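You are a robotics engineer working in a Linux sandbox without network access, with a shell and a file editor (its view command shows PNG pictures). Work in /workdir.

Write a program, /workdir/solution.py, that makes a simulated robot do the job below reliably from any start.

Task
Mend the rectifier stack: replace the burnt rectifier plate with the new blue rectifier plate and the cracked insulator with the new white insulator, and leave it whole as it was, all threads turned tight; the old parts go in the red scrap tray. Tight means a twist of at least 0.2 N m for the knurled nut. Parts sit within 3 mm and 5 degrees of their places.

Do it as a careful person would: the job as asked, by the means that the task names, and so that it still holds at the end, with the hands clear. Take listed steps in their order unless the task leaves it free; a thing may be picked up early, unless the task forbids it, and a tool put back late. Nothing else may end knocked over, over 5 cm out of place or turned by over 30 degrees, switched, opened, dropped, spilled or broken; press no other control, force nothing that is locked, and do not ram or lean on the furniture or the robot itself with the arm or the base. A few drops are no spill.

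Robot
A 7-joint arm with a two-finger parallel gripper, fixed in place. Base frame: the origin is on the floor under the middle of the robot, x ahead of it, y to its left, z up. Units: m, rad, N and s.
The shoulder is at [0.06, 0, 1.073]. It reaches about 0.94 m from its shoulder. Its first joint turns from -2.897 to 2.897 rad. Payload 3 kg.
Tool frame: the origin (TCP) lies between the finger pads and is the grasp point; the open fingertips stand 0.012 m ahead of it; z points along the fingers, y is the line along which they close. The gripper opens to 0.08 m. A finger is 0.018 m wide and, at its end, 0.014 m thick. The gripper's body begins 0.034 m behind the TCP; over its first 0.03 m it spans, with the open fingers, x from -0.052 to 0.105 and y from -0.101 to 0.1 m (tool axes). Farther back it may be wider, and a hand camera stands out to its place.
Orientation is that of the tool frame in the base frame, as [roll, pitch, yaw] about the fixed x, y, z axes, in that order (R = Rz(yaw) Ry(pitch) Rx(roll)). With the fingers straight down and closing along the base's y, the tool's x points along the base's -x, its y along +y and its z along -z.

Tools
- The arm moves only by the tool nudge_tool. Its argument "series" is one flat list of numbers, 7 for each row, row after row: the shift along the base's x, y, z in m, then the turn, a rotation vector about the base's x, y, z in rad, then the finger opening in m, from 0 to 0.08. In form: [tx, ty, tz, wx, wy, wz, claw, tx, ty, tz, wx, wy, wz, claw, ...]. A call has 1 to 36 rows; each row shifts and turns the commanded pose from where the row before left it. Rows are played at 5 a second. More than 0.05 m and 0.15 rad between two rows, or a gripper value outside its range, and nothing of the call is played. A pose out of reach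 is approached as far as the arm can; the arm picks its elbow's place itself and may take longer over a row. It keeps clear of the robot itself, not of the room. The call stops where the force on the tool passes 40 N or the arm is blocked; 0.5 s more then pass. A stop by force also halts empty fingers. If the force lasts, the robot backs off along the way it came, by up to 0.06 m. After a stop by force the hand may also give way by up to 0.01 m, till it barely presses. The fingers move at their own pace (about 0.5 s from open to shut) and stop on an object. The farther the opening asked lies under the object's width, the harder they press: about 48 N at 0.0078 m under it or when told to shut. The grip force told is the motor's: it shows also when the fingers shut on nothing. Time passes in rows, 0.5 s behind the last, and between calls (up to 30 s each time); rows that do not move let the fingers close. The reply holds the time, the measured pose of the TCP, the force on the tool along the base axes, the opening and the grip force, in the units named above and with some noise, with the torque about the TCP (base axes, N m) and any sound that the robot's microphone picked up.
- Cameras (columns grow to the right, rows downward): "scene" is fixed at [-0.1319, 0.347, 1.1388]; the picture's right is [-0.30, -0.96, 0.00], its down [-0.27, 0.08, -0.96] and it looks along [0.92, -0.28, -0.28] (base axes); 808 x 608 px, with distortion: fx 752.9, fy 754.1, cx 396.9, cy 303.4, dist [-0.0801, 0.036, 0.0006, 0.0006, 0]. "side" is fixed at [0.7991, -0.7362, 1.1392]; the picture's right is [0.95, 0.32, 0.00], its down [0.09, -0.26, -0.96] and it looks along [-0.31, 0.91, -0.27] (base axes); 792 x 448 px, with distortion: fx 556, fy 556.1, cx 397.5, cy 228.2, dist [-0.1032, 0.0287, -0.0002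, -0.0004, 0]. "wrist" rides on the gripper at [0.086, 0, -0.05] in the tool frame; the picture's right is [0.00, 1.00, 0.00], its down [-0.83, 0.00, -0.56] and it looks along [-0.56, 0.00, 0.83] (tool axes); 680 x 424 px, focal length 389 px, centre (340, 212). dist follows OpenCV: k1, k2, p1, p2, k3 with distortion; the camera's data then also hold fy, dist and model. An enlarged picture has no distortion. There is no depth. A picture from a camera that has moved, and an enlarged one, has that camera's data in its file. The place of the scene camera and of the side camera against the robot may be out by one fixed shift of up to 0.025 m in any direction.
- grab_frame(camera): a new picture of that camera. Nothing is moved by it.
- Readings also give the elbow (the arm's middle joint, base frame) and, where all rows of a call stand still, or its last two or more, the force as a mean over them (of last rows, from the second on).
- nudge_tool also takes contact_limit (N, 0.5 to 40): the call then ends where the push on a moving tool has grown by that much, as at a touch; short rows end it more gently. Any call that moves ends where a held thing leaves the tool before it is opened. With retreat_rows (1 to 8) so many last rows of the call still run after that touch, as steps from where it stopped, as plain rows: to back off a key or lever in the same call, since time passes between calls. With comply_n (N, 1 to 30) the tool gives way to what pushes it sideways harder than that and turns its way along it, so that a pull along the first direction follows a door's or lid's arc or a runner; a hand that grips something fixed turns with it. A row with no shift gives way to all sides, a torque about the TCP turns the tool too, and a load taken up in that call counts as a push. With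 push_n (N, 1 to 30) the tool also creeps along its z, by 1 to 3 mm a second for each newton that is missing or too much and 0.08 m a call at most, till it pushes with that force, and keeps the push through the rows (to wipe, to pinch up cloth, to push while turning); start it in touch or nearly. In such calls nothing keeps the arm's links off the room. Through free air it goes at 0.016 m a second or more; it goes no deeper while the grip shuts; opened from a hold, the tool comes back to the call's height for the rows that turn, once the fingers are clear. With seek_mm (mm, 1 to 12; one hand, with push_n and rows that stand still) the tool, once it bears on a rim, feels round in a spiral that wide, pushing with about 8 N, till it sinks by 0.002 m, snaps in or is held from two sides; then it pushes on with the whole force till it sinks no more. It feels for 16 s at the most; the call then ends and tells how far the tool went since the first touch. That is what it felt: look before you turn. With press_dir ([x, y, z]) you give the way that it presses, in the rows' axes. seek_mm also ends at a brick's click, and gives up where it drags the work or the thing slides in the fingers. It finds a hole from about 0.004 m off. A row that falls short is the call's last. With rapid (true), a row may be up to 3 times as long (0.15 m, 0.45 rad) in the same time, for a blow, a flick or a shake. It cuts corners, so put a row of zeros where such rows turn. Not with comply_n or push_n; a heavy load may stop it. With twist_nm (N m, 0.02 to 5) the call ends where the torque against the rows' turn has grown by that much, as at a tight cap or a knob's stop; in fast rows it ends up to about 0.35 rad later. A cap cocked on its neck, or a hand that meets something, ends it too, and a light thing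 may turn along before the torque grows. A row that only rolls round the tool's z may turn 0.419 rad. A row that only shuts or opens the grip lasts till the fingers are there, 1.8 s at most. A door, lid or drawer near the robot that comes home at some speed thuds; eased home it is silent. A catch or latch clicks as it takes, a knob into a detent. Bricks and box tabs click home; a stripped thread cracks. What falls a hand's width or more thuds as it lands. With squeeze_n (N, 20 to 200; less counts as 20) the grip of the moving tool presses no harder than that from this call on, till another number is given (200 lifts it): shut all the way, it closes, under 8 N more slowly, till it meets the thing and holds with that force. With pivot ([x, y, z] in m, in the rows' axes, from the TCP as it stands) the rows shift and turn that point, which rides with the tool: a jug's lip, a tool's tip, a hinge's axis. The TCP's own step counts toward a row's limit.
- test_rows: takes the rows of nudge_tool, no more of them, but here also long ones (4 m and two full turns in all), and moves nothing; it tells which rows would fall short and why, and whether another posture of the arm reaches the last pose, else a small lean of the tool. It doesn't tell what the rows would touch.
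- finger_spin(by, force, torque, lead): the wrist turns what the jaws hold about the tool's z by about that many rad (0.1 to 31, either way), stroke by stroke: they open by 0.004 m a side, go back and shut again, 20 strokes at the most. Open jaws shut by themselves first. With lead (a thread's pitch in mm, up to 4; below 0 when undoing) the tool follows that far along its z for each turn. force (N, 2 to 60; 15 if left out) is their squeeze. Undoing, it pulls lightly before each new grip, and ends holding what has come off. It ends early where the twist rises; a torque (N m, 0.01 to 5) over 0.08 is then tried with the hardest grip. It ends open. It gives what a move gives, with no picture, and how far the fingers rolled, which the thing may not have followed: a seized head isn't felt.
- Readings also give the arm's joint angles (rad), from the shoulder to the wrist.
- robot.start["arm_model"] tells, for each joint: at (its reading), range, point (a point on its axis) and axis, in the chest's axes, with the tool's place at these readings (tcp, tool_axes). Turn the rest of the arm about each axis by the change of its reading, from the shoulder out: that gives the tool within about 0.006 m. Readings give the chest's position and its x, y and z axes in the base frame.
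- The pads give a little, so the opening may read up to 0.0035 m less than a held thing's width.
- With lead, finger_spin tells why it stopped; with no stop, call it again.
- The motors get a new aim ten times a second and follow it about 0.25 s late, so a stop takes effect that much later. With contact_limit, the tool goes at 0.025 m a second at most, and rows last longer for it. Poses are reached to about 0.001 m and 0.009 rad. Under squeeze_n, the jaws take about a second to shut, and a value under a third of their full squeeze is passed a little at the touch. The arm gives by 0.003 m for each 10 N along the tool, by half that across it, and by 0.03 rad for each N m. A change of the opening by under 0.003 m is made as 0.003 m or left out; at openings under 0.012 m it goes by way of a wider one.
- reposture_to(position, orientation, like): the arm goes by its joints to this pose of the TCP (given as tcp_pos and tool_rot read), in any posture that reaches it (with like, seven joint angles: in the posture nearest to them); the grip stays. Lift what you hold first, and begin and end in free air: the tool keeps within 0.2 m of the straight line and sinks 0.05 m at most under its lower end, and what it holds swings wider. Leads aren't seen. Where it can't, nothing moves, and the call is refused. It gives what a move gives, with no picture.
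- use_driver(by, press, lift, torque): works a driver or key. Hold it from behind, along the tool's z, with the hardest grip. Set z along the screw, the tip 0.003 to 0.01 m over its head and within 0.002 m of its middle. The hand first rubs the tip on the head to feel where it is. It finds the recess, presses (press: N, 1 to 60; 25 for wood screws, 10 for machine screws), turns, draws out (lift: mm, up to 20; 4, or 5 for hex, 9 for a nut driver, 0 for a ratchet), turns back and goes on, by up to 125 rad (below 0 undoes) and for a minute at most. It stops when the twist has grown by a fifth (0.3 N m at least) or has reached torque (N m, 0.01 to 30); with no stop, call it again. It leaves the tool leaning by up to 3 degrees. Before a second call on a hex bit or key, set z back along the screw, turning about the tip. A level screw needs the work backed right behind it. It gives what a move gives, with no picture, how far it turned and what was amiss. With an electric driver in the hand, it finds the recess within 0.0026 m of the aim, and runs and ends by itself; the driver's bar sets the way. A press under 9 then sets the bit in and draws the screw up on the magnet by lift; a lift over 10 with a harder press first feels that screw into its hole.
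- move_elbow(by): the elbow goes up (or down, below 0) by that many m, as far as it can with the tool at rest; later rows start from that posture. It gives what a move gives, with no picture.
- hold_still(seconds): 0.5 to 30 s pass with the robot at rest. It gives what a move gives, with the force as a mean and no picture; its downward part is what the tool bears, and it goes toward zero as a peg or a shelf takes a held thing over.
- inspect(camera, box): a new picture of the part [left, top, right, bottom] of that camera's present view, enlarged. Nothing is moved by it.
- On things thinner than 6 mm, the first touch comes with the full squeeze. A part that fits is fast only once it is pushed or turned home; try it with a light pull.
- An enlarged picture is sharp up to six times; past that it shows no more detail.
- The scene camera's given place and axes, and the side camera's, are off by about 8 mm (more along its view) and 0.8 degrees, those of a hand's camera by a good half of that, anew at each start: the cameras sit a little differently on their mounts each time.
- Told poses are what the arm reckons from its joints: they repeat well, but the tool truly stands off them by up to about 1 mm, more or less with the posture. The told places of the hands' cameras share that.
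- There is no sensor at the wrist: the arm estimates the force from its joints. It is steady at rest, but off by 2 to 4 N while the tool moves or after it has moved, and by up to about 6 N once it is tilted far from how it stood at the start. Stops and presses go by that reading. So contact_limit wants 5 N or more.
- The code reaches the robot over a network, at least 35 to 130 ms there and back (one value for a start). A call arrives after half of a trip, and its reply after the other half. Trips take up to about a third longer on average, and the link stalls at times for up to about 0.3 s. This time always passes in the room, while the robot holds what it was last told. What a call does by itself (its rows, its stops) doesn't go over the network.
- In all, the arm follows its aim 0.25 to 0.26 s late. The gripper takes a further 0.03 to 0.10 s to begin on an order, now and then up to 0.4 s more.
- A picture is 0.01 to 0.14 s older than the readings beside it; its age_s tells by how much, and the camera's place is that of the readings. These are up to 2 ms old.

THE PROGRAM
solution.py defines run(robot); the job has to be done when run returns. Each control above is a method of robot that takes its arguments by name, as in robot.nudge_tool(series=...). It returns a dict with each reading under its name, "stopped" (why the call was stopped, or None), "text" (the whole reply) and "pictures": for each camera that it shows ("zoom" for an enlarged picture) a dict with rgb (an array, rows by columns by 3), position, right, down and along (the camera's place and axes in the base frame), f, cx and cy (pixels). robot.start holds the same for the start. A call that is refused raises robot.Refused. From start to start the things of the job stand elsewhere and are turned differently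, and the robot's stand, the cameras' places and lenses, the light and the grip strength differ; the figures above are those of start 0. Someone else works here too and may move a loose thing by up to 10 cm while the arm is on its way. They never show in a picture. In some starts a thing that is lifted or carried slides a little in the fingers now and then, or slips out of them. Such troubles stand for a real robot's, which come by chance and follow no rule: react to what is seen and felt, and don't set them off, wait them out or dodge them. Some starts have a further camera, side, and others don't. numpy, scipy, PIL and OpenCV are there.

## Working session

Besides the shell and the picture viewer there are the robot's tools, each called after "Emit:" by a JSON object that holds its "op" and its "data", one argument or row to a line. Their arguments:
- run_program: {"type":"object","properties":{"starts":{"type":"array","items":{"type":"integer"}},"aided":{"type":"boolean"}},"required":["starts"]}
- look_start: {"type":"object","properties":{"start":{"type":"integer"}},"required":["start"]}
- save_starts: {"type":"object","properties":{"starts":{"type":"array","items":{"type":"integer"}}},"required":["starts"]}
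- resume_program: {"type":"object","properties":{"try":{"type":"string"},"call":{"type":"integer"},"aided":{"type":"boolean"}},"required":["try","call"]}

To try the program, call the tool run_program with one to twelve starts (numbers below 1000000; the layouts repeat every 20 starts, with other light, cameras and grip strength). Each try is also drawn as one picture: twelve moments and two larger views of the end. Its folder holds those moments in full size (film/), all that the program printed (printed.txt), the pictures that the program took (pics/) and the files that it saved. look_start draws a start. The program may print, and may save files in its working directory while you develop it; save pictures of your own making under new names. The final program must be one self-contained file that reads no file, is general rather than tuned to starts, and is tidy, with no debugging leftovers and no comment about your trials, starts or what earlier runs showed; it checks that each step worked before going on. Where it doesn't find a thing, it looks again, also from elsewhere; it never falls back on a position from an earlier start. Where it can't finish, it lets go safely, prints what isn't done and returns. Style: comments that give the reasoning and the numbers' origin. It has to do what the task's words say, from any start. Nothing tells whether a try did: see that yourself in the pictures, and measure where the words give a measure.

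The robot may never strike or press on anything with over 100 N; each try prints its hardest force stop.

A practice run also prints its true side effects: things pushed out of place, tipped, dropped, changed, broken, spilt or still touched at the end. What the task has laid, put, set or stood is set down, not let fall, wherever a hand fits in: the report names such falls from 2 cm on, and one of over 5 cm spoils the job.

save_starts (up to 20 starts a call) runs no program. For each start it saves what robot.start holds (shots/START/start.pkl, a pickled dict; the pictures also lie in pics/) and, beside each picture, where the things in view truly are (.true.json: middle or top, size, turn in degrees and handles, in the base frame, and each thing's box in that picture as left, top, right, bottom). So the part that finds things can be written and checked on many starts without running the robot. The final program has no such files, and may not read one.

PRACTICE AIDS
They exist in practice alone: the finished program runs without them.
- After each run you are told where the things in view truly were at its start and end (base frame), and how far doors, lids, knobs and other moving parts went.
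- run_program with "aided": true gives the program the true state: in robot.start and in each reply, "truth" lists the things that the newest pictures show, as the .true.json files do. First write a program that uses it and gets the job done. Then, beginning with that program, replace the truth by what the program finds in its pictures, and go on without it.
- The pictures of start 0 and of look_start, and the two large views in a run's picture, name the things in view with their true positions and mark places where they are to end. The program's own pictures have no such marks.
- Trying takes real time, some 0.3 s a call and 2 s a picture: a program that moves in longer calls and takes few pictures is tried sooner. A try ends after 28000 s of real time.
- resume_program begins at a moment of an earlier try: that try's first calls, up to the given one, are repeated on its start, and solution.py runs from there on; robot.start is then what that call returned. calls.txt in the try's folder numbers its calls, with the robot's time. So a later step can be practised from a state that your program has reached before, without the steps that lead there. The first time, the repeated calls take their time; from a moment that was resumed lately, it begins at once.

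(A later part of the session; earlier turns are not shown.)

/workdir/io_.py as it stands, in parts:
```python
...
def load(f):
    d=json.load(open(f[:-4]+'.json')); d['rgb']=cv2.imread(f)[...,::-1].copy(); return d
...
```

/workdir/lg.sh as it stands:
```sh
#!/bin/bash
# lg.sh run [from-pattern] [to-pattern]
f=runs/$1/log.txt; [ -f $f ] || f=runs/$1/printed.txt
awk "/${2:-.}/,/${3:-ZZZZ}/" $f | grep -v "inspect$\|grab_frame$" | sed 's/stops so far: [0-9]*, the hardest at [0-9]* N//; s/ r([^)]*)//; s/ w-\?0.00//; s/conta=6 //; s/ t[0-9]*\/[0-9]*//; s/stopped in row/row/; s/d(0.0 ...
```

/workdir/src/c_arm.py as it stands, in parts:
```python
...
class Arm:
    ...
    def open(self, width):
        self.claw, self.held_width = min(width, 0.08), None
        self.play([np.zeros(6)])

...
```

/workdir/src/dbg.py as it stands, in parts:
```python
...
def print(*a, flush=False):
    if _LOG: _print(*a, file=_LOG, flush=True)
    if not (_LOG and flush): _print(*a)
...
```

```bash
cd /workdir && sed -n 420,620p src/d_job.py; cat src/dbg.py; cat build.py; cat x1.py
```

```text
    # ---- Laying a part aside

    def set_down(self, part, top, yaw):
        """Lowers the held part until it bears, lets go and looks whether it lies there."""
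        arm = self.arm
        pos = top + grip_offset(part.shape, yaw, self.lean)
        arm.go(pos + 0.035 * UP, yaw, self.lean)  # still above the tray's rim and any loose part
        if arm.feel_to(pos[2] + 6 * MM, over=pos, step=5 * MM):
            arm.feel_to(pos[2] - 5 * MM)
        if arm.pos[2] > pos[2] + 7 * MM:
            raise Mishap("something is in the way under it")
        part.top = top
        self.let_go(part)
        if not self.bench.confirm(part, top):
            raise Mishap("it does not lie where it was set down")

    def park(self, part):
        """Sets the part down on bare bench near the unit, with room to take it up again."""
        arm, bench = self.arm, self.bench
        radius = max(part.shape.radius, -LUG_SLEEVE[2] if part is bench.lug else 0) + 0.015
        yaw = arm.yaw if self.lean else bench.yaw
        offset = part.shape.height * UP + grip_offset(part.shape, yaw, self.lean)
        rim = radius * heading(np.linspace(0, 2 * np.pi, 24))
        points = np.vstack([offset + hand(yaw, self.lean).apply(hand_points(2 * part.shape.radius + 12 * MM)), rim, rim / 2])
        for view in itertools.chain([bench.overview], bench.vantages()):
            spots = level_grid(bench.stud, 0.26, 0.01).reshape(-1, 3)
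            spots = spots[bench.bare(view, spots, radius + 0.01) & arm.reaches(spots + offset, yaw, self.lean)]
            spots = spots[bench.room(spots[:, None] + points, part) > 0.012]
            if len(spots):
                spot = spots[apart(spots, bench.stud).argmin()]
                dbg("park", part.name, facing(bench.yaw) @ (spot - bench.stud), len(spots))  #DBG
                bench.travel(at_height(spot + offset, bench.clear), yaw, self.lean)
                if bench.bare(self.camera.look(), spot[None], radius)[0]:
                    return self.set_down(part, spot + part.shape.height * UP, yaw)
        raise Unfinished(f"there is no free place for the {part.name}")

    def tray_place(self, part, lean, keep_free=None):
        """The place in the tray with the most room round the part and the hand (12 mm are plenty):
        that room, the part's top and the hand's yaw. keep_free are points wanted for a later part."""
        arm, bench = self.arm, self.bench
        middle, tray_yaw = bench.tray
        spots = level_grid(np.zeros(3), TRAY_FLOOR[3], 6 * MM).reshape(-1, 3)
        spots = spots[beside(TRAY_FLOOR, spots) < -part.shape.radius - 5 * MM]
        spots = middle + spots @ facing(tray_yaw) + (TRAY_FLOOR[4] + part.shape.height) * UP
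        rim = part.shape.radius * heading(np.linspace(0, 2 * np.pi, 24))
        carried = replace(part, stacked=False)
        best = -np.inf, None, None
        for yaw in bench.yaw + np.radians(sorted(range(-180, 180, 15), key=abs)):
            offset = grip_offset(part.shape, yaw, lean)
            tops = spots[arm.reaches(spots + offset, yaw, lean)]
            if len(tops):
                points = np.vstack([offset + hand(yaw, lean).apply(hand_points(2 * part.shape.radius + 6 * MM)), rim, rim / 2])
                room = bench.room(tops[:, None] + points, carried)
                if keep_free is not None:
                    room = np.minimum(room, apart(tops[:, None], keep_free).min(1) - part.shape.radius - 3 * MM)
                if min(room.max(), 12 * MM) > best[0]:
                    best = min(room.max(), 12 * MM), tops[room.argmax()], yaw
        dbg("tray place", part.name, lean, best[0] * 1e3, best[1] is not None and (facing(bench.yaw) @ (best[1] - middle) * 1e3, wrap(best[2] - bench.yaw)))  #DBG
        return best

    def wanted_later(self, part):
        """What the burnt plate and the fingers round it will cover in the tray, if it is still to come."""
        burnt = self.bench.burnt
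        if part is burnt or not burnt.stacked:
            return None
        _, top, yaw = self.tray_place(burnt, DEEP_LEAN)
        if top is None:
            return None
        grid = level_grid(np.zeros(3), 0.05, 4 * MM).reshape(-1, 3)
        return top + grid[(apart(grid, 0) < burnt.shape.radius) | (abs(grid[:, 1]) < 0.013)] @ facing(yaw)

    def scrap_lean(self, part):
        """The least lean that leaves good room in the tray; a leaning hand reaches further."""
        keep_free = self.wanted_later(part)
        return max((0.0, DEEP_LEAN / 2, DEEP_LEAN), key=lambda lean: self.tray_place(part, lean, keep_free)[0] - 4 * MM * lean)

    def scrap(self, part):
        bench = self.bench
        room, top, yaw = self.tray_place(part, self.lean, self.wanted_later(part))
        if room < MM:
            room, top, yaw = self.tray_place(part, self.lean)
        if room < 0:
            raise Mishap("the hand finds no room in the tray")
        bench.travel(at_height(top + grip_offset(part.shape, yaw, self.lean), bench.clear), yaw, self.lean)
        self.camera.look()  #DBG
        self.set_down(part, top, yaw)

    # ---- Building the stack

    def stack(self, part):
        arm, bench = self.arm, self.bench
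        bench.visit_stack()
        self.check_hold(part)
        yaw = bench.yaw
        if part is bench.lug:
            yaw = arm.yaw + wrap(bench.yaw + bench.lug_turn - part.yaw)
        if part is bench.nut:
            yaw = arm.mid_yaw(bench.stud) + STROKE / 2
        # The TCP's place with the part seated, and its heights with the part's foot at the two steps.
        seated = bench.stud + part.seat * UP - hand(yaw, self.lean).apply(self.held)
        at_tip = seated[2] + STUD_TOP - part.seat + part.shape.height
        at_sleeve = at_tip - STUD_END.height
        arm.go(at_height(seated, at_tip + 8 * MM), yaw, self.lean)
        arm.feel_to(at_tip + 2 * MM, over=seated, stage=4 * MM)
        if part is bench.nut:
            self.screw_on(seated)
        else:
            self.slide_on(seated, at_sleeve)
        part.stacked = True
        self.let_go(part)
        top = bench.on_stud(part, bench.visit_stack())
        if top is None or top[2] > bench.stud[2] + part.seat + 1.8 * MM:
            raise Mishap("it does not sit in its place")
        if part is bench.lug and abs(wrap(bench.yaw + bench.lug_turn - part.yaw)) > np.radians(2.5):
            raise Mishap("its tab does not point the way it did")

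    def slide_on(self, seated, at_sleeve):
        arm = self.arm
        lowest = max(seated[2] - 3 * MM, self.bench.stud[2] + STUD_TOP - PALM + MM)
        arm.feel_to(at_sleeve + 1.5 * MM, over=seated, stage=4.4 * MM)
        arm.centre(seated, 0.45 * MM)
        if not arm.feel_to(at_sleeve - 4 * MM):
            self.camera.zoom(arm.pos, 0.024)  #DBG
            arm.play([np.zeros(6)] * 3, push_n=6, seek_mm=2)
            if arm.pos[2] > at_sleeve - 1.5 * MM:
                raise Mishap("it does not go onto the stud")
        if arm.pos[2] > lowest + 7 * MM:
            arm.feel_to(lowest + 6 * MM, step=3 * MM)
        arm.feel_to(lowest)

    # ---- The nut

    def regrip(self, pos, yaw, squeeze=40):
        """Opens, winds the hand back to yaw and grips the nut again with the TCP at pos."""
        arm = self.arm
        arm.open(2 * NUT.radius + 10 * MM)
        arm.roll(yaw - arm.yaw)
        if abs(arm.pos[2] - pos[2]) > 0.7 * MM or apart(arm.rot.apply(UP), 0) > 0.012:
            arm.go(pos, yaw)
        arm.centre(pos, 0.7 * MM)
        arm.grip(2 * NUT.radius, squeeze)

    def thread_holds(self):
        """A light pull on the gripped nut: it only follows by 4 mm when it is off its thread."""
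        return not self.arm.feel_to(self.arm.pos[2] + 4 * MM, step=MM)

    def unscrew(self, pos):
        """Turns the nut off, following its rise. It runs on about 6 mm of thread."""
        arm = self.arm
        rise = PITCH * STROKE / (2 * np.pi)
        free = self.bench.stud[2] + NUT_TOP + grip_offset(NUT, 0, 0)[2] + 6 * MM
        for _ in range(14):
            self.regrip(pos, arm.mid_yaw(pos) - STROKE / 2)
            if not arm.roll(STROKE, rise):
                raise Mishap("the hand was stopped while turning it")
            pos = at_height(pos, min(pos[2] + rise, free + 0.5 * MM))
            if pos[2] > free - 0.6 * MM and not self.thread_holds():
                return
        raise Mishap("it does not come off its thread")

    def screw_on(self, seated):
        arm = self.arm
        rise = PITCH * STROKE / (2 * np.pi)
        arm.centre(seated, 0.45 * MM)
        arm.feel_to(seated[2], step=MM)
        if arm.pos[2] > seated[2] + 9 * MM:
            arm.play([np.zeros(6)] * 3, push_n=6, seek_mm=2)
            if arm.pos[2] > seated[2] + 9 * MM:
                raise Mishap("it does not go onto the stud")
        self.bench.nut.stacked = True
        left = arm.pos[2] - seated[2]
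        dbg("nut left", left * 1e3)  #DBG
        home = self.bench.stud + NUT_TOP * UP + grip_offset(NUT, 0, 0)
        arm.roll(-STROKE, -rise - MM)
        for _ in range(14):
            truth(self, "nut", "red t")  #DBG
            left = max(left - rise, 0)
            self.regrip(home + left * UP, arm.mid_yaw(home) + STROKE / 2, squeeze=25)
            if not arm.roll(-STROKE, -rise, step=0.4 if left > 1.6 * MM else 0.14, twist_nm=0.35):
                break
        truth(self, "nut", "red t")  #DBG
        arm.play([np.zeros(6)] * 3)


def run(robot):
    job = Job(robot)
    try:
        job.mend()
        print("The stack is mended.")
    except (Unfinished, Mishap, robot.Refused) as trouble:
        print(f"Stopped: {trouble}.")


# ---- development only
import time as _time, pickle as _pickle, base64 as _b64, zlib as _zlib, io as _io
_T0 = _time.time()
_LOG = None
_print = print
def print(*a, flush=False):
    if _LOG: _print(*a, file=_LOG, flush=True)
    if not (_LOG and flush): _print(*a)
cv2.setNumThreads(1)
def _f(x):
    if isinstance(x, (float, np.floating)): return ('%.4f' if abs(x) < 1.2 else '%.2f') % x
    if isinstance(x, np.ndarray) and x.ndim == 1: return '[' + ' '.join(('%.4f' if abs(x).max() < 1.2 else '%.2f') % v for v in x) + ']'
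    if isinstance(x, (list, tuple, np.ndarray)): return '[' + ' '.join(_f(v) for v in x) + ']'
    return str(x)
def dbg(*a): print('  #', *[_f(x) for x in a], flush=True)
class _Log:
    def __init__(s, robot): s.r = robot; s.n = 0; s.start = robot.start; s.Refused = robot.Refused; s.aided = 'truth' in robot.start
    def __getattr__(s, name):
        def call(**k):
            r = getattr(s.r, name)(**k); s.n += 1
            if 'tcp_pos' in r:
                rows = np.reshape(k.pop('series', np.zeros(7)), (-1, 7)); d = rows.sum(0)
                extra = [l[:150] for l in r['text'].split('\n') if l.split(':')[0] not in ('t', 'tcp_pos', 'tool_rot', 'force', 'torque', 'grip_width', 'finger_force', 'joint angles', 'elbow', 'chest position', 'chest axes', "joints allow a turn about the tool's z of", 'mean force')]
                extra = ' | '.join(extra).replace('the force on the tool changed by as much as was asked', 'TOUCH').split('; the commanded')[0]
                print('>%d t%.0f/%.0f %dr d(%.1f %.1f %.1f) w%.2f %s-> (%.1f %.1f %.1f) r(%.3f %.3f %.3f) F(%.0f %.0f %.1f) T%.2f g%.1f/%.0f %s' % (
                    s.n, r['t'], _time.time() - _T0, len(rows), *(d[:3] * 1e3), d[5], ''.join('%s=%s ' % (a[:5], b) for a, b in k.items()), *(np.array(r['tcp_pos']) * 1e3),
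                    wrap(r['tool_rot'][0] - np.pi), *r['tool_rot'][1:], *r['force'], r['torque'][2], r['grip_width'] * 1e3, r['finger_force'], extra), flush=True)
            else: print('>%d %s' % (s.n, name), flush=True)
            return r
        return call
def truth(job, *names):
    if job.arm.robot.aided:
        T = job.arm.robot.grab_frame(camera='scene')['truth']; T = T['things'] if isinstance(T, dict) else T
        dbg('TRUE', [(t['name'], t.get('centre'), t.get('yaw'), t.get('tilt')) for t in T if any(n in t['name'] for n in names)])
class _P(_pickle.Pickler):
    def persistent_id(s, o):
        if isinstance(o, _Log): return 'robot'
        for k, v in globals().items():
            if v is o and (isinstance(o, Shape) or (isinstance(o, type) and o.__module__ == __name__)): return k
class _U(_pickle.Unpickler):
    def persistent_load(s, k): return s.robot if k == 'robot' else globals()[k]
class _Stop(Exception): pass
def checkpoint(job):
    n = job.arm.robot.n
    for k in ('tints', 'edges'): job.bench.overview.__dict__.pop(k, None)
    b = _io.BytesIO(); _P(b).dump((job.arm, job.camera, job.bench, [(p, m.__name__) for p, m in job.moves]))
    open('state_%d.pkl' % n, 'wb').write(b.getvalue())
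    print('=== call', n, [(p.name, m.__name__) for p, m in job.moves[:1]], flush=True)
    if len(job.moves) <= _LEFT: raise _Stop
_run = run
def run(robot):
    global _LOG
    _LOG = open('log.txt', 'w')
    robot = _Log(robot)
    if _STATE:
        u = _U(_io.BytesIO(_zlib.decompress(_b64.b64decode(_STATE)))); u.robot = robot; st = u.load(); robot.n = _CALL
        robot.start = dict(robot.start)
        def init(job, robot):
            job.arm, job.camera, job.bench, moves = st; job.lean = 0.0
            job.moves = [(p, getattr(job, m)) for p, m in moves]
        Job.__init__ = init
    try: _run(robot)
    except _Stop: print('STOP')
"""build.py final | dev [left=N] [state=run:call]"""
import sys,base64,zlib,glob,re
src=''.join(open(f).read() for f in sorted(glob.glob('/workdir/src/[a-e]_*.py')))
opt=dict(a.split('=') for a in sys.argv[2:])
if sys.argv[1]=='final':
    out=[]
    for l in src.split('\n'):
        if l.endswith('#DBG'): continue
        if l.endswith('#DEDENT'): l=l[4:-len('  #DEDENT')]
        out.append(l)
    src='\n'.join(out)
else:
    src+=open('/workdir/src/dbg.py').read()
    st,call='',0
    if 'state' in opt:
        run,call=opt['state'].split(':'); st=base64.b64encode(zlib.compress(open(f'/workdir/runs/{run}/state_{call}.pkl','rb').read())).decode()
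    src+=f"_LEFT={opt.get('left',-1)}\n_CALL={call}\n_STATE={st!r}\n"
if 'exp' in opt: src+=open(opt['exp']).read()
open(opt.get('out','/workdir/solution.py'),'w').write(src)
compile(src,'s','exec'); print(len(src.split('\n')),'lines')
def _mend(s):
    a,b=s.arm,s.bench; b.survey()
    pos=b.stud+NUT_TOP*UP+grip_offset(NUT,0,0); y=a.mid_yaw(pos)
    a.claw=.035; a.go(pos+.03*UP,y); a.feel_to(pos[2],over=pos,step=.004); a.centre(pos,.0005)
    for w in (1,1,1,-1,-1,-1,-1,1): a.roll(.08*w)
    a.grip(.0246,40)
    for i in range(9): a.roll(.05 if i<4 else .3); truth(s,'nut')
    for i in range(16):
        a.roll(-.3 if i<2 else -.08); truth(s,'nut')
    a.roll(.03); a.open(.035); a.grip(.0246,200)
    for i in range(4): a.roll(-.06); truth(s,'nut','red t')
    a.open(.035); a.grip(.0246,40); a.roll(1.5); a.open(.035); a.roll(-.8); truth(s,'nut')
    r=a.robot.finger_spin(by=3.0,force=20,torque=0.35,lead=1.0); print(r['text']); truth(s,'nut','red t')
Job.mend=_mend
```

```bash
cd /workdir && cat src/b_vision.py; ./lg.sh 009_start11 "squee" | cut -c1-120 | sed -n '20,80p'; grep "tray at" runs/009*/log.txt
```

```text
# ------------------------------------------------------------------------------------------------
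# Pictures
# ------------------------------------------------------------------------------------------------

def tint(rgb):
    """Log red/green, log blue/green and half the log brightness. Light and colour cast only add a
    constant to these; the 8 grey levels keep the grain of dark pixels from counting."""
    log = np.log(np.asarray(rgb, np.float32) + 8)
    return np.stack([log[..., 0] - log[..., 1], log[..., 2] - log[..., 1], log[..., 1] / 2], -1)


class View:
    """A picture and its camera. mount corrects the told pose: shift and turn in the camera's axes."""

    def __init__(self, picture, mount=np.zeros(6)):
        told = Rotation.from_matrix(np.array([picture[k] for k in ("right", "down", "along")]).T)
        self.picture = picture
        self.rgb = np.asarray(picture["rgb"])
        self.size = np.array(self.rgb.shape[1::-1])
        self.place = np.array(picture["position"]) + told.apply(mount[:3])
        self.axes = (told * Rotation.from_rotvec(mount[3:])).as_matrix()
        self.focal = np.array([picture["f"], picture.get("fy") or picture["f"]], float)
        self.centre = np.array([picture["cx"], picture["cy"]]) - 0.5  # told from the pixel's corner
        self.k1, self.k2 = (0, 0) if picture.get("dist") is None else picture["dist"][:2]

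    def bulge(self, xy):
        r2 = np.minimum((xy ** 2).sum(-1, keepdims=True), 1.0)
        return 1 + self.k1 * r2 + self.k2 * r2 ** 2

    def project(self, points):
        local = (points - self.place) @ self.axes
        xy = local[..., :2] / np.maximum(local[..., 2:], MM)
        return xy * self.bulge(xy) * self.focal + self.centre

    def rays(self, pixels):
        seen = xy = (pixels - self.centre) / self.focal
        for _ in range(3):
            xy = seen / self.bulge(xy)
        return unit(np.concatenate([xy, np.ones_like(xy[..., :1])], -1) @ self.axes.T)

    def slide_to(self, points, z):
        """The points at height z that look the same from here."""
        sight = points - self.place
        return self.place + sight * (z - self.place[2]) / np.minimum(sight[..., 2:], -MM)

    def shows(self, points):
        pixels = self.project(points)
        return ((pixels >= 0) & (pixels <= self.size - 1)).all(-1)

    def sample(self, layer, grid):
        return cv2.remap(layer, self.project(grid).astype(np.float32), None, cv2.INTER_LINEAR,
                         borderMode=cv2.BORDER_REPLICATE)

    @cached_property
    def tints(self):
        return tint(cv2.GaussianBlur(self.rgb, (0, 0), 1.0))

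    @cached_property
    def edges(self):
        return edge_field(self.rgb)

    def edge_match(self, points, tangents):
        """For each point: near 1 on an edge along its tangent, 0 on none, near -1 on one across."""
        pixels = self.project(points)
        step = unit(self.project(points + 0.1 * MM * tangents) - pixels)
        field = map_coordinates(self.edges, np.moveaxis(pixels[..., ::-1], -1, 0), order=1)
        return (field * (step[..., 1] + 1j * step[..., 0]) ** 2).real


def edge_field(rgb):
    """Edges as complex numbers. The angle is doubled, so it does not matter which side is darker;
    the size levels off at 1 well above the grain (2.5 grey levels a pixel)."""
    smooth = cv2.GaussianBlur(rgb.astype(np.float32), (0, 0), 1.2)
    slope = (cv2.Sobel(smooth, -1, 1, 0) + 1j * cv2.Sobel(smooth, -1, 0, 1)) / 8
    strength = np.sqrt((abs(slope) ** 2).sum(-1)) + 1e-6
    return (slope ** 2).sum(-1) / strength / (strength + 2.5)


def sketch_stack(steepness):
    """The whole stack as seen from a direction whose sine of elevation is steepness: offsets to the
    right and up from the middle of its top plate, 3 mm apart, and the tints there."""
    teal, steel, soot = (62, 112, 120), (120, 100, 78), (38, 27, 21)
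    copper, brass, beige = (95, 40, 14), (140, 90, 18), (105, 78, 52)
    drums = [(10.5, 28, 36, (80, 52, 12))]  # radius, foot and top in millimetres, colour
    for foot, rim, face in ((36, teal, steel), (53, teal, steel), (70, soot, soot), (87, teal, steel)):
        drums += [(27, foot + 6, foot + 9, rim), (20, foot + 9, foot + 9, face),
                  (11, foot + 9, foot + 20, copper)]
    drums[-1:] = [(10.5, 96, 104, brass), (15, 104, 112, beige), (12.3, 117, 127, brass)]
    canvas = np.zeros((140, 60, 3), np.uint8)
    for radius, foot, top, colour in drums:
        for z in range(foot, top + 1):
            middle = (30, 60 - (z - 96) * np.sqrt(1 - steepness ** 2))
            cv2.ellipse(canvas, (middle, (2 * radius, 2 * radius * steepness), 0), colour, -1)
    rows, columns = 3 * np.array(np.nonzero(canvas[::3, ::3].any(-1)))
    return np.stack([columns - 30, 60 - rows], -1) * MM, tint(canvas[rows, columns])


def spot_stack(view, seen_from=None):
    """Where the stack's top plate roughly is, and how well the sketch correlates there.

    seen_from, another camera's place and its guess, keeps the search within 5 cm of that line of
    sight, away from the stacks drawn on the leaflet."""
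    red = view.tints[..., 0]
    teal = (red < 0) & (cv2.morphologyEx(-red, cv2.MORPH_TOPHAT, np.ones((25, 25))) > 0.3)
    rows, columns = np.nonzero(cv2.dilate(teal.astype(np.uint8), np.ones((51, 51)))[::2, ::2])
    if not len(rows):
        return None, 0.0
    ahead = view.place + view.rays(2.0 * np.stack([columns, rows], -1))
    # Work benches are 0.65 to 0.85 m high.
    points = np.vstack([view.slide_to(ahead, z + PLATE_TOPS[-1]) for z in np.arange(0.65, 0.86, 0.02)])
    if seen_from:
        place, guess = seen_from
        points = points[np.linalg.norm(np.cross(points - place, unit(guess - place)), axis=1) < 0.05]
    twelfths = np.round(12 * unit(view.place - points)[:, 2])
    best = None, 0.0
    for twelfth in np.unique(twelfths[twelfths > 0]):
        offsets, model = sketch_stack(twelfth / 12)
        model = unit((model - model.mean(0)).ravel())
        alike = points[twelfths == twelfth]
        for batch in np.array_split(alike, len(alike) // 2000 + 1):
            sight = unit(batch - view.place)
            right = unit(np.cross(sight, UP))
            pixels = view.project(batch)[:, None]
            spans = view.project(batch[:, None] + MM * np.stack([right, np.cross(right, sight)], 1))
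            spots = (pixels + offsets / MM @ (spans - pixels)).astype(np.float32)
            seen = cv2.remap(view.tints, spots, None, cv2.INTER_NEAREST, borderMode=cv2.BORDER_REPLICATE)
            seen = (seen - seen.mean(1, keepdims=True)).reshape(len(batch), -1)
            # The added variance keeps plain patches from correlating by chance.
            scores = seen @ model / np.sqrt((seen ** 2).sum(1) + 0.01 * len(offsets))
            if scores.max() > best[1]:
                best = batch[scores.argmax()], scores.max()
    return best


def calibrate(pictures):
    """The hand camera's mount error, and the places of the features that gave it.

    The camera sits some 4 mm off its told place, while a part has 0.35 mm of play on the stud. The
    right correction is the one that makes the two rays to each matched feature cross."""
    sift = cv2.SIFT_create(2000, contrastThreshold=0.02, enable_precise_upscale=True)
    features = [sift.detectAndCompute(cv2.cvtColor(p["rgb"], cv2.COLOR_RGB2GRAY), None) for p in pictures]
    usable = [i for i, (keys, _) in enumerate(features) if len(keys) > 1]
    pairs = []
    for i, j in itertools.combinations(usable, 2):
        matches = [a for a, b in cv2.BFMatcher().knnMatch(features[i][1], features[j][1], k=2)
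                   if a.distance < 0.7 * b.distance]
        pixels = [(features[i][0][m.queryIdx].pt, features[j][0][m.trainIdx].pt) for m in matches]
        pairs.append((i, j, np.reshape(pixels, (-1, 2, 2))))

    def misses(mount):
        views = [View(p, mount) for p in pictures]
        for i, j, pixels in pairs:
            a, b = views[i].rays(pixels[:, 0]), views[j].rays(pixels[:, 1])
            normals = np.cross([a, b], unit(views[j].place - views[i].place))
            yield views[i].focal[0] * (normals[0] * b).sum(1) / np.sqrt((normals ** 2).sum((0, 2)))

    mount = np.zeros(6)
    for gate in (30, 4, 1):  # in pixels: false matches drop out as the fit gets better
        pairs = [(i, j, pixels[abs(miss) < gate]) for (i, j, pixels), miss in zip(pairs, misses(mount))]
        if sum(len(pixels) for _, _, pixels in pairs) < 60:
            raise Mishap("too few features are in view to calibrate the hand camera")
        mount = least_squares(lambda m: np.concatenate(list(misses(m))), mount, loss="cauchy",
                              f_scale=gate / 4, x_scale=3 * MM).x
    dbg("mount", mount * 1e3, [len(p[2]) for p in pairs], np.concatenate(list(misses(mount))).std())  #DBG
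    views = [View(p, mount) for p in pictures]
    return mount, np.array([meet([views[i].place, views[j].place], [views[i].rays(a), views[j].rays(b)])[0]
                            for i, j, pixels in pairs for a, b in pixels])


def find_slope(points):
    """The steep plane that most of the points lie in (a point and the upward normal), or None."""
    best, most = None, 40  # fewer points than that may share a plane by chance
    if len(points) > most:
        for a, b, c in np.random.default_rng(0).choice(points, (500, 3)):
            normal = np.cross(b - a, c - a)
            if np.linalg.norm(normal) > 1e-4:
                normal = unit(normal) * np.sign(normal[2])
                count = (abs((points - a) @ normal) < 2 * MM).sum()
                if count > most and normal[2] < 0.9:
                    best, most = (a, normal), count
    return best


def find_rings(view, shape, centre, reach):
    """Places at centre's height, within reach of it, that show the circles of the shape's top; the
    most distinct one comes first."""
    cell = max(0.3 * MM, 0.7 * np.linalg.norm(centre - view.place) / view.focal[0])
    around = level_grid(np.zeros(3), shape.radius + 2 * cell, cell)
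    margin = len(around) // 2
    grid = level_grid(centre, reach + margin * cell, cell)
    field = edge_field(view.sample(view.rgb, grid)) * view.shows(grid)
    circles = [np.clip(1 - abs(apart(around, 0) - r) / cell, 0, 1) for r in shape.circles]
    model = np.mean([c / c.sum() for c in circles], 0) * np.exp(2j * np.arctan2(around[..., 1], around[..., 0]))
    match = sum(cv2.matchTemplate(half(field).astype(np.float32), half(model).astype(np.float32), cv2.TM_CCORR)
                for half in (np.real, np.imag))
    peaks = (match == cv2.dilate(match, np.ones((margin, margin)))) & (match > 0.1)
    return grid[margin:-margin, margin:-margin][peaks][np.argsort(-match[peaks])]


def outline(view, shape, top, tilt=Rotation.identity()):
    """The shape's circles where the camera can see them: offsets from top, tangents and weights.
    A silhouette counts twice as much as a crease between two faces that both show."""
    out = tilt.apply(heading(np.arange(64) * 2 * np.pi / 64))
    axis = tilt.apply(UP)
    radii, heights = shape.profile.T[..., None, None]
    offsets = radii[1:-1] * out + heights[1:-1] * axis
    normals = np.diff(radii, axis=0) * axis - np.diff(heights, axis=0) * out
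    sight = view.place - top - offsets
    faces = sum((n * sight).sum(-1) > 0 for n in (normals[:-1], normals[1:]))
    tangents = np.broadcast_to(np.cross(axis, out), offsets.shape)
    return offsets[faces > 0], tangents[faces > 0], 1 / faces[faces > 0]


def best_outline(view, shape, tops, tilt=Rotation.identity()):
    """The one of these nearby places where the shape's outline lies best on edges, and its match."""
    tops = np.reshape(tops, (-1, 3))
    offsets, tangents, weights = outline(view, shape, tops.mean(0), tilt)
    match = np.average(view.edge_match(tops[:, None] + offsets, tangents), 1, weights)
    return tops[match.argmax()], match.max()


def climb(match, count):
    """The nearest peak of a function of count numbers, scaled like millimetres, and its height."""
    simplex = np.vstack([np.zeros(count), 0.2 * np.eye(count)])
    found = minimize(lambda x: -match(x), simplex[0], method="Nelder-Mead",
                     options={"initial_simplex": simplex, "xatol": 0.01, "fatol": 1e-3})
    return found.x, -found.fun


# An outline matches by 0.5 to 0.85 where the thing is, and by under 0.3 on anything else.
SEEN = 0.36


def fit_level(view, shape, guess, reach=0.0):
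    """The top of a shape that lies level at the height of guess, and its outline's match."""
    rings = find_rings(view, shape, guess, reach)[:2] if reach else []
    top, _ = max((best_outline(view, shape, level_grid(start, 1.2 * MM, 0.2 * MM)) for start in (guess, *rings)),
                 key=lambda found: found[1])
    shift, match = climb(lambda x: best_outline(view, shape, top + MM * np.append(x, 0))[1], 2)
    return top + MM * np.append(shift, 0), match


def fit_held(view, shape, guess, hinge):
    """The top of a shape in the fingers, its tilt about the line between the pads, and its match.
    Its distance follows from the size it appears in."""
    top, _ = max((fit_level(view, shape, guess + dz * MM * UP, 8 * MM) for dz in (1.5, 0, -1.5, -3, -4.5)),
                 key=lambda found: found[1])
    # A unit of each of the four numbers moves the outline by about a millimetre.
    shifts = MM * np.array([[1, 0, 0], [0, 1, 0], 0.07 / shape.radius * unit(top - view.place)])
    turn = MM / shape.radius
    x, match = climb(lambda x: best_outline(view, shape, top + x[:3] @ shifts,
                                            Rotation.from_rotvec(x[3] * turn * hinge))[1], 4)
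    return top + x[:3] @ shifts, x[3] * turn, match


def fit_yaw(views, boxes, origin):
    """The yaw about origin at which the top edges of the boxes match best, and that match."""
    points, tangents = [], []
    for left, right, front, back, top in boxes:
        corners = np.array([[left, front, top], [right, front, top], [right, back, top], [left, back, top]])
        for a, b in zip(corners, np.roll(corners, 1, 0)):
            along = np.linspace(a, b, round(apart(a, b) / MM))[1:-1]
            points += list(along)
            tangents += [unit(b - a)] * len(along)
    yaws = np.radians(np.arange(-180, 180, 0.25))
    points, tangents = np.array(points), np.array(tangents)
    match = [np.mean([view.edge_match(origin + points @ axes, tangents @ axes) for view in views])
             for axes in map(facing, yaws)]
    return yaws[np.argmax(match)], max(match)


def find_tray(view, centre, wood):
    """The middle and yaw of the red tray on the bench round centre, or None unless all of it shows."""
    cell, height = 1.5 * MM, TRAY_WALLS[0, 4]
    grid = level_grid(centre + UP * height / 2, 0.4, cell)
    shown = view.shows(grid)
    red = shown & (view.sample(view.tints, grid)[..., 0] - wood[0] > 0.5)  # the tray is 1.1 redder
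    red = cv2.morphologyEx(red.astype(np.uint8), cv2.MORPH_OPEN, np.ones((3, 3)))
    border = cv2.dilate((~shown).astype(np.uint8), np.ones((3, 3)))
    for contour in cv2.findContours(red, cv2.RETR_EXTERNAL, cv2.CHAIN_APPROX_NONE)[0]:
        middle, sides, angle = cv2.minAreaRect(contour)
        cut_off = border[contour[:, 0, 1], contour[:, 0, 0]].sum() > 10
        if not cut_off and 0.09 < min(sides) * cell < 0.135 and 0.15 < max(sides) * cell < 0.2:
            dbg("tray", np.array(sides) * cell)  #DBG
            middle = grid[0, 0] + np.append(middle, 0) * cell
            yaw = np.radians(angle + (0 if sides[0] > sides[1] else 90))
            # Seen at a slant, the far rim sticks out more than the near foot; take that off.
            corners = np.array(list(itertools.product(TRAY_FLOOR[:2], TRAY_FLOOR[2:4], (-height / 2, height / 2))))
            seen = (view.slide_to(middle + corners @ facing(yaw), middle[2]) - middle) @ facing(yaw).T
            return at_height(middle - (seen.min(0) + seen.max(0)) / 2 @ facing(yaw), centre[2]), yaw
    return None


>56 1r w-0.30 -> (603.7 160.1 867.7) F(-3 1 0.4) T0.17 g23.2/40 
  # TRUE [[knurled nut [0.6050 0.1590 0.8590] 35.00 0]]
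>58 1r w-0.30 -> (603.8 160.2 867.7) F(-3 0 1.4) T0.14 g23.2/40 
  # TRUE [[knurled nut [0.6050 0.1590 0.8590] 18.00 0]]
>60 1r w-0.08 -> (603.9 160.3 867.7) F(-3 -1 1.3) T0.09 g23.2/40 
  # TRUE [[knurled nut [0.6050 0.1590 0.8590] 14.00 0]]
>62 1r w-0.08 -> (604.0 160.3 867.7) F(-4 -0 0.7) T0.13 g23.2/40 
  # TRUE [[knurled nut [0.6050 0.1590 0.8590] 9.00 0]]
>64 1r w-0.08 -> (604.0 160.3 867.6) F(1 1 0.2) T0.13 g23.2/40 
  # TRUE [[knurled nut [0.6050 0.1590 0.8590] 4.00 0]]
>66 1r w-0.08 -> (604.1 160.3 867.6) F(-0 0 0.6) T0.16 g23.2/40 
  # TRUE [[knurled nut [0.6050 0.1590 0.8590] -1.0000 0]]
>68 1r w-0.08 -> (604.1 160.3 867.6) F(1 1 1.1) T0.16 g23.2/41 
  # TRUE [[knurled nut [0.6050 0.1590 0.8590] -5.00 0]]
>70 1r w-0.08 -> (604.2 160.4 867.6) F(1 1 0.2) T0.19 g23.2/40 
  # TRUE [[knurled nut [0.6050 0.1590 0.8590] -10.00 0]]
>72 1r w-0.08 -> (604.2 160.4 867.6) F(0 0 -0.4) T0.14 g23.2/40 
  # TRUE [[knurled nut [0.6050 0.1590 0.8590] -14.00 0]]
>74 1r w-0.08 -> (604.3 160.4 867.6) F(-0 1 -0.2) T0.09 g23.2/40 
  # TRUE [[knurled nut [0.6050 0.1590 0.8590] -19.00 0]]
>76 1r w-0.08 -> (604.3 160.4 867.6) F(1 0 0.3) T0.18 g23.2/40 
  # TRUE [[knurled nut [0.6050 0.1590 0.8590] -23.00 0]]
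>78 1r w-0.08 -> (604.4 160.3 867.6) F(1 0 -0.3) T0.24 g23.2/40 
  # TRUE [[knurled nut [0.6050 0.1590 0.8590] -28.00 0]]
>80 1r w-0.08 -> (604.5 160.3 867.5) F(1 1 0.2) T0.15 g23.2/40 
  # TRUE [[knurled nut [0.6050 0.1590 0.8590] -33.00 0]]
>82 1r w-0.08 -> (604.5 160.3 867.5) F(2 -0 0.3) T0.30 g23.2/40 
  # TRUE [[knurled nut [0.6050 0.1590 0.8590] -37.00 0]]
>84 1r w-0.08 -> (604.8 160.1 867.5) F(-0 -0 0.4) T0.33 g23.2/40 
  # TRUE [[knurled nut [0.6050 0.1590 0.8590] -42.00 0]]
>86 1r w-0.08 -> (604.8 160.1 867.5) F(0 -1 0.8) T0.40 g23.2/40 
  # TRUE [[knurled nut [0.6050 0.1590 0.8590] -46.00 0]]
>88 1r w0.03 -> (604.8 160.0 867.5) F(-0 -0 0.5) T-0.06 g23.1/40 
>89 1r -> (604.8 160.0 867.5) F(0 -0 0.7) T0.13 g35.1/0 
>90 1r squee=200 -> (604.8 160.0 867.5) F(1 -1 0.6) T0.03 g22.9/50 
>91 1r w-0.06 -> (604.8 160.0 867.5) F(-1 -1 0.8) T0.42 g22.9/51 
  # TRUE [[red terminal lug [0.5950 0.1500 0.8400] -136.00 0] [knurled nut [0.6050 0.1590 0.8590] -49.00 0]]
>93 1r w-0.06 -> (604.9 160.0 867.5) F(0 -2 0.1) T0.51 g22.9/50 
  # TRUE [[red terminal lug [0.5950 0.1500 0.8400] -136.00 0] [knurled nut [0.6050 0.1590 0.8590] -52.00 0]]
>95 1r w-0.06 -> (604.9 160.0 867.5) F(0 -1 0.2) T0.58 g22.9/50 
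  # TRUE [[red terminal lug [0.5950 0.1500 0.8400] -136.00 0] [knurled nut [0.6050 0.1590 0.8590] -55.00 0]]
>97 1r w-0.06 -> (604.9 160.0 867.5) F(-0 -0 0.9) T0.58 g23.1/50 
  # TRUE [[red terminal lug [0.5950 0.1500 0.8400] -136.00 0] [knurled nut [0.6050 0.1590 0.8590] -57.00 0]]
>99 1r -> (604.9 160.0 867.5) F(0 -0 0.6) T0.20 g35.1/0 
>100 1r squee=40 -> (604.9 159.9 867.5) F(-0 -1 1.0) T0.26 g23.2/39 
>101 4r w1.50 -> (604.0 160.0 867.7) F(-3 -0 0.4) T0.14 g23.1/39 
>102 1r -> (604.0 160.0 867.7) F(0 1 -0.1) T0.12 g35.1/0 
>103 2r w-0.80 -> (604.4 159.9 867.4) F(0 0 1.1) T0.25 g35.1/0 
  # TRUE [[knurled nut [0.6050 0.1590 0.8590] 26.00 0]]
>105 1r by=3.0 force=20 torqu=0.35 lead=1.0 -> (603.9 160.0 867.4) F(0 -1 0.7) T0.08 g37.8/0 fingers rolled: 3.002 | str
t: 80.0
tcp_pos: [0.6039, 0.16, 0.8674]
tool_rot: [-3.14, -0.002, 1.686]
force: [0.1, -0.6, 0.7]
mean force: [0.21, 0.04, 0.75]
torque: [0.12, -0.03, 0.08]
grip_width: 0.0378
finger_force: 0.0
joint angles: [0.75, 0.407, -0.463, 2.15, 0.3, 0.648, 1.534]
elbow: [0.226, 0.1052, 1.3341]
chest position: [0.0002, -0.0001, 1.0728]
runs/009_start1/log.txt:  # tray at [0.6093 0.6192 0.7402] 90.00
runs/009_start11/log.txt:  # tray at [0.6942 0.0434 0.7406] 45.00
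```

```bash
cd /workdir && grep -n "left the tool" runs/*/printed.txt runs/*/log.txt | cut -c1-330; python - <<'E'
import json,glob,collections
c=collections.Counter()
for s in range(60):
    T={}
    for f in glob.glob(f'shots/{s}/pics/*.true.json'):
        d=json.load(open(f)); d=d['things'] if isinstance(d,dict) else d
        for t in d: T[t['name']]=t
    c[tuple(sorted((n,round((t.get('centre') or t.get('top'))[2],3),t.get('tilt')) for n,t in T.items() if any(k in n for k in ('burnt','new','crack'))))]+=1
for k,v in c.items(): print(v,k)
E
```

```text
runs/005_start0/printed.txt:96:114 nudge [0.7106 0.1237 0.91  ] RT 387 160.5 [0.7109, 0.1243, 0.8815] [3.141, -0.002, -2.36] F [2.9, 0.1, 0.6] [0.06, 0.28, -0.01] g 0.0 20.5 q 0.159 -0.52 stopped in row 6: the held thing left the tool; the commanded pose is now the measured one ['stopped in row 6: the held thing left the tool; t
runs/005_start0/printed.txt:110:131 nudge [0.7106 0.1237 0.91  ] RT 408 179.9 [0.7108, 0.1233, 0.8652] [-3.136, 0.0, -2.358] F [-0.7, -0.8, 2.0] [0.09, -0.11, 0.11] g 0.0199 0.0 q 0.168 -0.51 stopped in row 5: the held thing left the tool; the commanded pose is now the measured one ['stopped in row 5: the held thing left the too
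runs/005_start0/printed.txt:112:135 nudge [0.8131 0.0212 0.91  ] RT 424 183.0 [0.8027, 0.0315, 0.9059] [-3.141, 0.002, 2.847] F [0.9, -1.3, 2.4] [0.11, 0.06, 0.09] g 0.0 15.5 q -0.045 0.319 stopped in row 10: the held thing left the tool; the commanded pose is now the measured one ['stopped in row 10: the held thing left the too
60 (('burnt rectifier plate', 0.814, 0), ('cracked insulator', 0.848, 0))
```

```bash
cd /workdir && sed -n '90,116p' runs/005_start0/printed.txt | cut -c1-200; ls runs/008_start0; tail -5 runs/008_start0/printed.txt | cut -c1-300
```

```text
107 nudge [ 0.6682 -0.0743  0.91  ] RT 377 151.4 [0.6688, -0.074, 0.9107] [-3.141, 0.0, -2.361] F [0.6, -0.5, 0.8] [0.06, 0.05, 0.03] g 0.0658 0.1 q 0.101 -0.866 None []
108 nudge [0.7106 0.1237 0.91  ] RT 378 153.2 [0.7114, 0.1234, 0.9086] [-3.14, -0.011, -2.351] F [1.7, -1.9, 1.0] [0.22, 0.15, 0.09] g 0.0358 0.1 q 0.162 -0.529 None []
109 nudge [0.7106 0.1237 0.89  ] RT 378 154.2 [0.7102, 0.1245, 0.891] [3.136, 0.005, -2.358] F [-0.1, -0.2, 2.7] [-0.03, -0.01, 0.03] g 0.0358 0.0 q 0.166 -0.529 None []
   TRUE [('copper spacer', [0.711, 0.124, 0.789], -45.0, 0), ('copper spacer', [0.711, 0.124, 0.806], -45.0, 0), ('copper spacer', [0.711, 0.124, 0.823], -45.0, 0)]
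112 nudge [0.7106 0.1237 0.8315] RT 382 157.6 [0.7107, 0.1231, 0.8315] [-3.136, 0.0, -2.351] F [-0.9, -0.1, 2.5] [0.06, -0.12, 0.07] g 0.0358 0.1 q 0.145 -0.515 None []
113 nudge grip 0 RT 385 158.8 [0.7106, 0.1231, 0.8313] [-3.136, 0.0, -2.351] F [-0.7, 0.0, 2.5] [0.05, -0.11, 0.07] g 0.0211 36.9 q 0.145 -0.515 None ['mean force: [-0.7, -0.19, 2.48]']
114 nudge [0.7106 0.1237 0.91  ] RT 387 160.5 [0.7109, 0.1243, 0.8815] [3.141, -0.002, -2.36] F [2.9, 0.1, 0.6] [0.06, 0.28, -0.01] g 0.0 20.5 q 0.159 -0.52 stopped in row 6: the held thing left the t
   TRUE [('copper spacer', [0.711, 0.124, 0.789], -45.0, 0), ('copper spacer', [0.711, 0.124, 0.806], -45.0, 0), ('copper spacer', [0.711, 0.124, 0.823], -38.0, 0)]
117 nudge [0.5727 0.0353 0.91  ] RT 389 162.5 [0.5726, 0.0346, 0.9104] [3.141, 0.0, -2.36] F [1.3, 0.5, 2.4] [0.05, 0.12, 0.0] g 0.0 21.2 q 0.159 -0.686 None []
118 nudge [0.5727 0.0353 0.759 ] RT 389 164.7 [0.5725, 0.0353, 0.7597] [-3.138, -0.002, -2.351] F [1.2, -3.0, 1.5] [0.33, 0.25, 0.04] g 0.0 20.8 q 0.089 -0.606 None []
119 nudge [0.5727 0.0353 0.75  ] RT 391 167.2 [0.5729, 0.0354, 0.7525] [-3.14, 0.002, -2.358] F [0.3, -0.7, 1.8] [0.21, 0.0, 0.06] g 0.0 20.9 q 0.089 -0.606 stopped in row 9: the force on the tool cha
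120 nudge grip 0.034 RT 391 168.2 [0.5729, 0.0354, 0.7525] [3.141, 0.002, -2.358] F [0.2, -0.9, 1.8] [0.21, 0.02, 0.07] g 0.0341 0.1 q 0.089 -0.606 None ['mean force: [0.03, -0.68, 1.73]']
121 nudge [0.5727 0.0353 0.793 ] RT 392 169.2 [0.5718, 0.0358, 0.793] [-3.14, 0.003, -2.358] F [0.4, 1.0, 1.2] [-0.11, -0.01, 0.03] g 0.0341 0.1 q 0.119 -0.621 None []
   TRUE []
124 nudge [0.5727 0.0353 0.91  ] RT 393 170.7 [0.5733, 0.0348, 0.9103] [-3.141, -0.005, -2.358] F [1.1, 2.2, -0.3] [-0.29, 0.22, -0.07] g 0.0341 0.0 q 0.171 -0.682 None []
125 nudge [0.7106 0.1237 0.91  ] RT 394 172.3 [0.7104, 0.1236, 0.9084] [3.135, -0.003, -2.358] F [0.3, -0.7, 2.2] [0.21, -0.09, 0.15] g 0.0679 0.0 q 0.183 -0.525 None []
126 nudge [0.7106 0.1237 0.89  ] RT 394 173.1 [0.7106, 0.1236, 0.8911] [-3.14, 0.003, -2.347] F [1.3, -0.1, 0.1] [0.05, 0.23, 0.12] g 0.0679 0.1 q 0.18 -0.527 None []
   TRUE [('burnt rectifier plate', [0.711, 0.124, 0.814], -44.0, 0)]
129 nudge [0.7106 0.1237 0.8225] RT 398 176.9 [0.7113, 0.1237, 0.83] [-3.14, 0.005, -2.356] F [0.5, -2.0, 0.1] [0.34, 0.03, 0.12] g 0.0679 0.0 q 0.161 -0.506 stopped in row 7: the force on the tool ch
130 nudge grip 0 RT 404 178.4 [0.7107, 0.124, 0.8297] [-3.14, 0.005, -2.358] F [-0.7, -1.9, 0.4] [0.27, -0.09, 0.16] g 0.0511 37.4 q 0.161 -0.504 None ['mean force: [-0.28, -1.77, 0.19]']
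131 nudge [0.7106 0.1237 0.91  ] RT 408 179.9 [0.7108, 0.1233, 0.8652] [-3.136, 0.0, -2.358] F [-0.7, -0.8, 2.0] [0.09, -0.11, 0.11] g 0.0199 0.0 q 0.168 -0.51 stopped in row 5: the held thing left th
   TRUE [('burnt rectifier plate', [0.711, 0.124, 0.814], -34.0, 0)]
135 nudge [0.8131 0.0212 0.91  ] RT 424 183.0 [0.8027, 0.0315, 0.9059] [-3.141, 0.002, 2.847] F [0.9, -1.3, 2.4] [0.11, 0.06, 0.09] g 0.0 15.5 q -0.045 0.319 stopped in row 10: the held thing left the
136 nudge [0.8131 0.0212 0.763 ] RT 432 184.2 [0.8102, 0.0274, 0.856] [3.138, 0.003, 2.794] F [1.2, -0.8, 1.3] [0.14, 0.08, 0.0] g 0.0 15.5 q -0.051 0.358 stopped in row 4: the force on the tool passe
Traceback (most recent call last):
calls.txt
film
film.png
pics
printed.txt
solution.py
state_25.pkl
>33 grab_frame
>34 t42/51 7r d(135.4 137.6 -163.3) w-0.00 -> (723.7 137.8 909.8) r(-0.001 -0.002 -2.351) F(0 -1 2.1) T0.02 g79.9/0 
>35 inspect
  # stack plate [0.07 0.37 95.30] 0.3166
Stopped: the stack is no longer to be seen.
```

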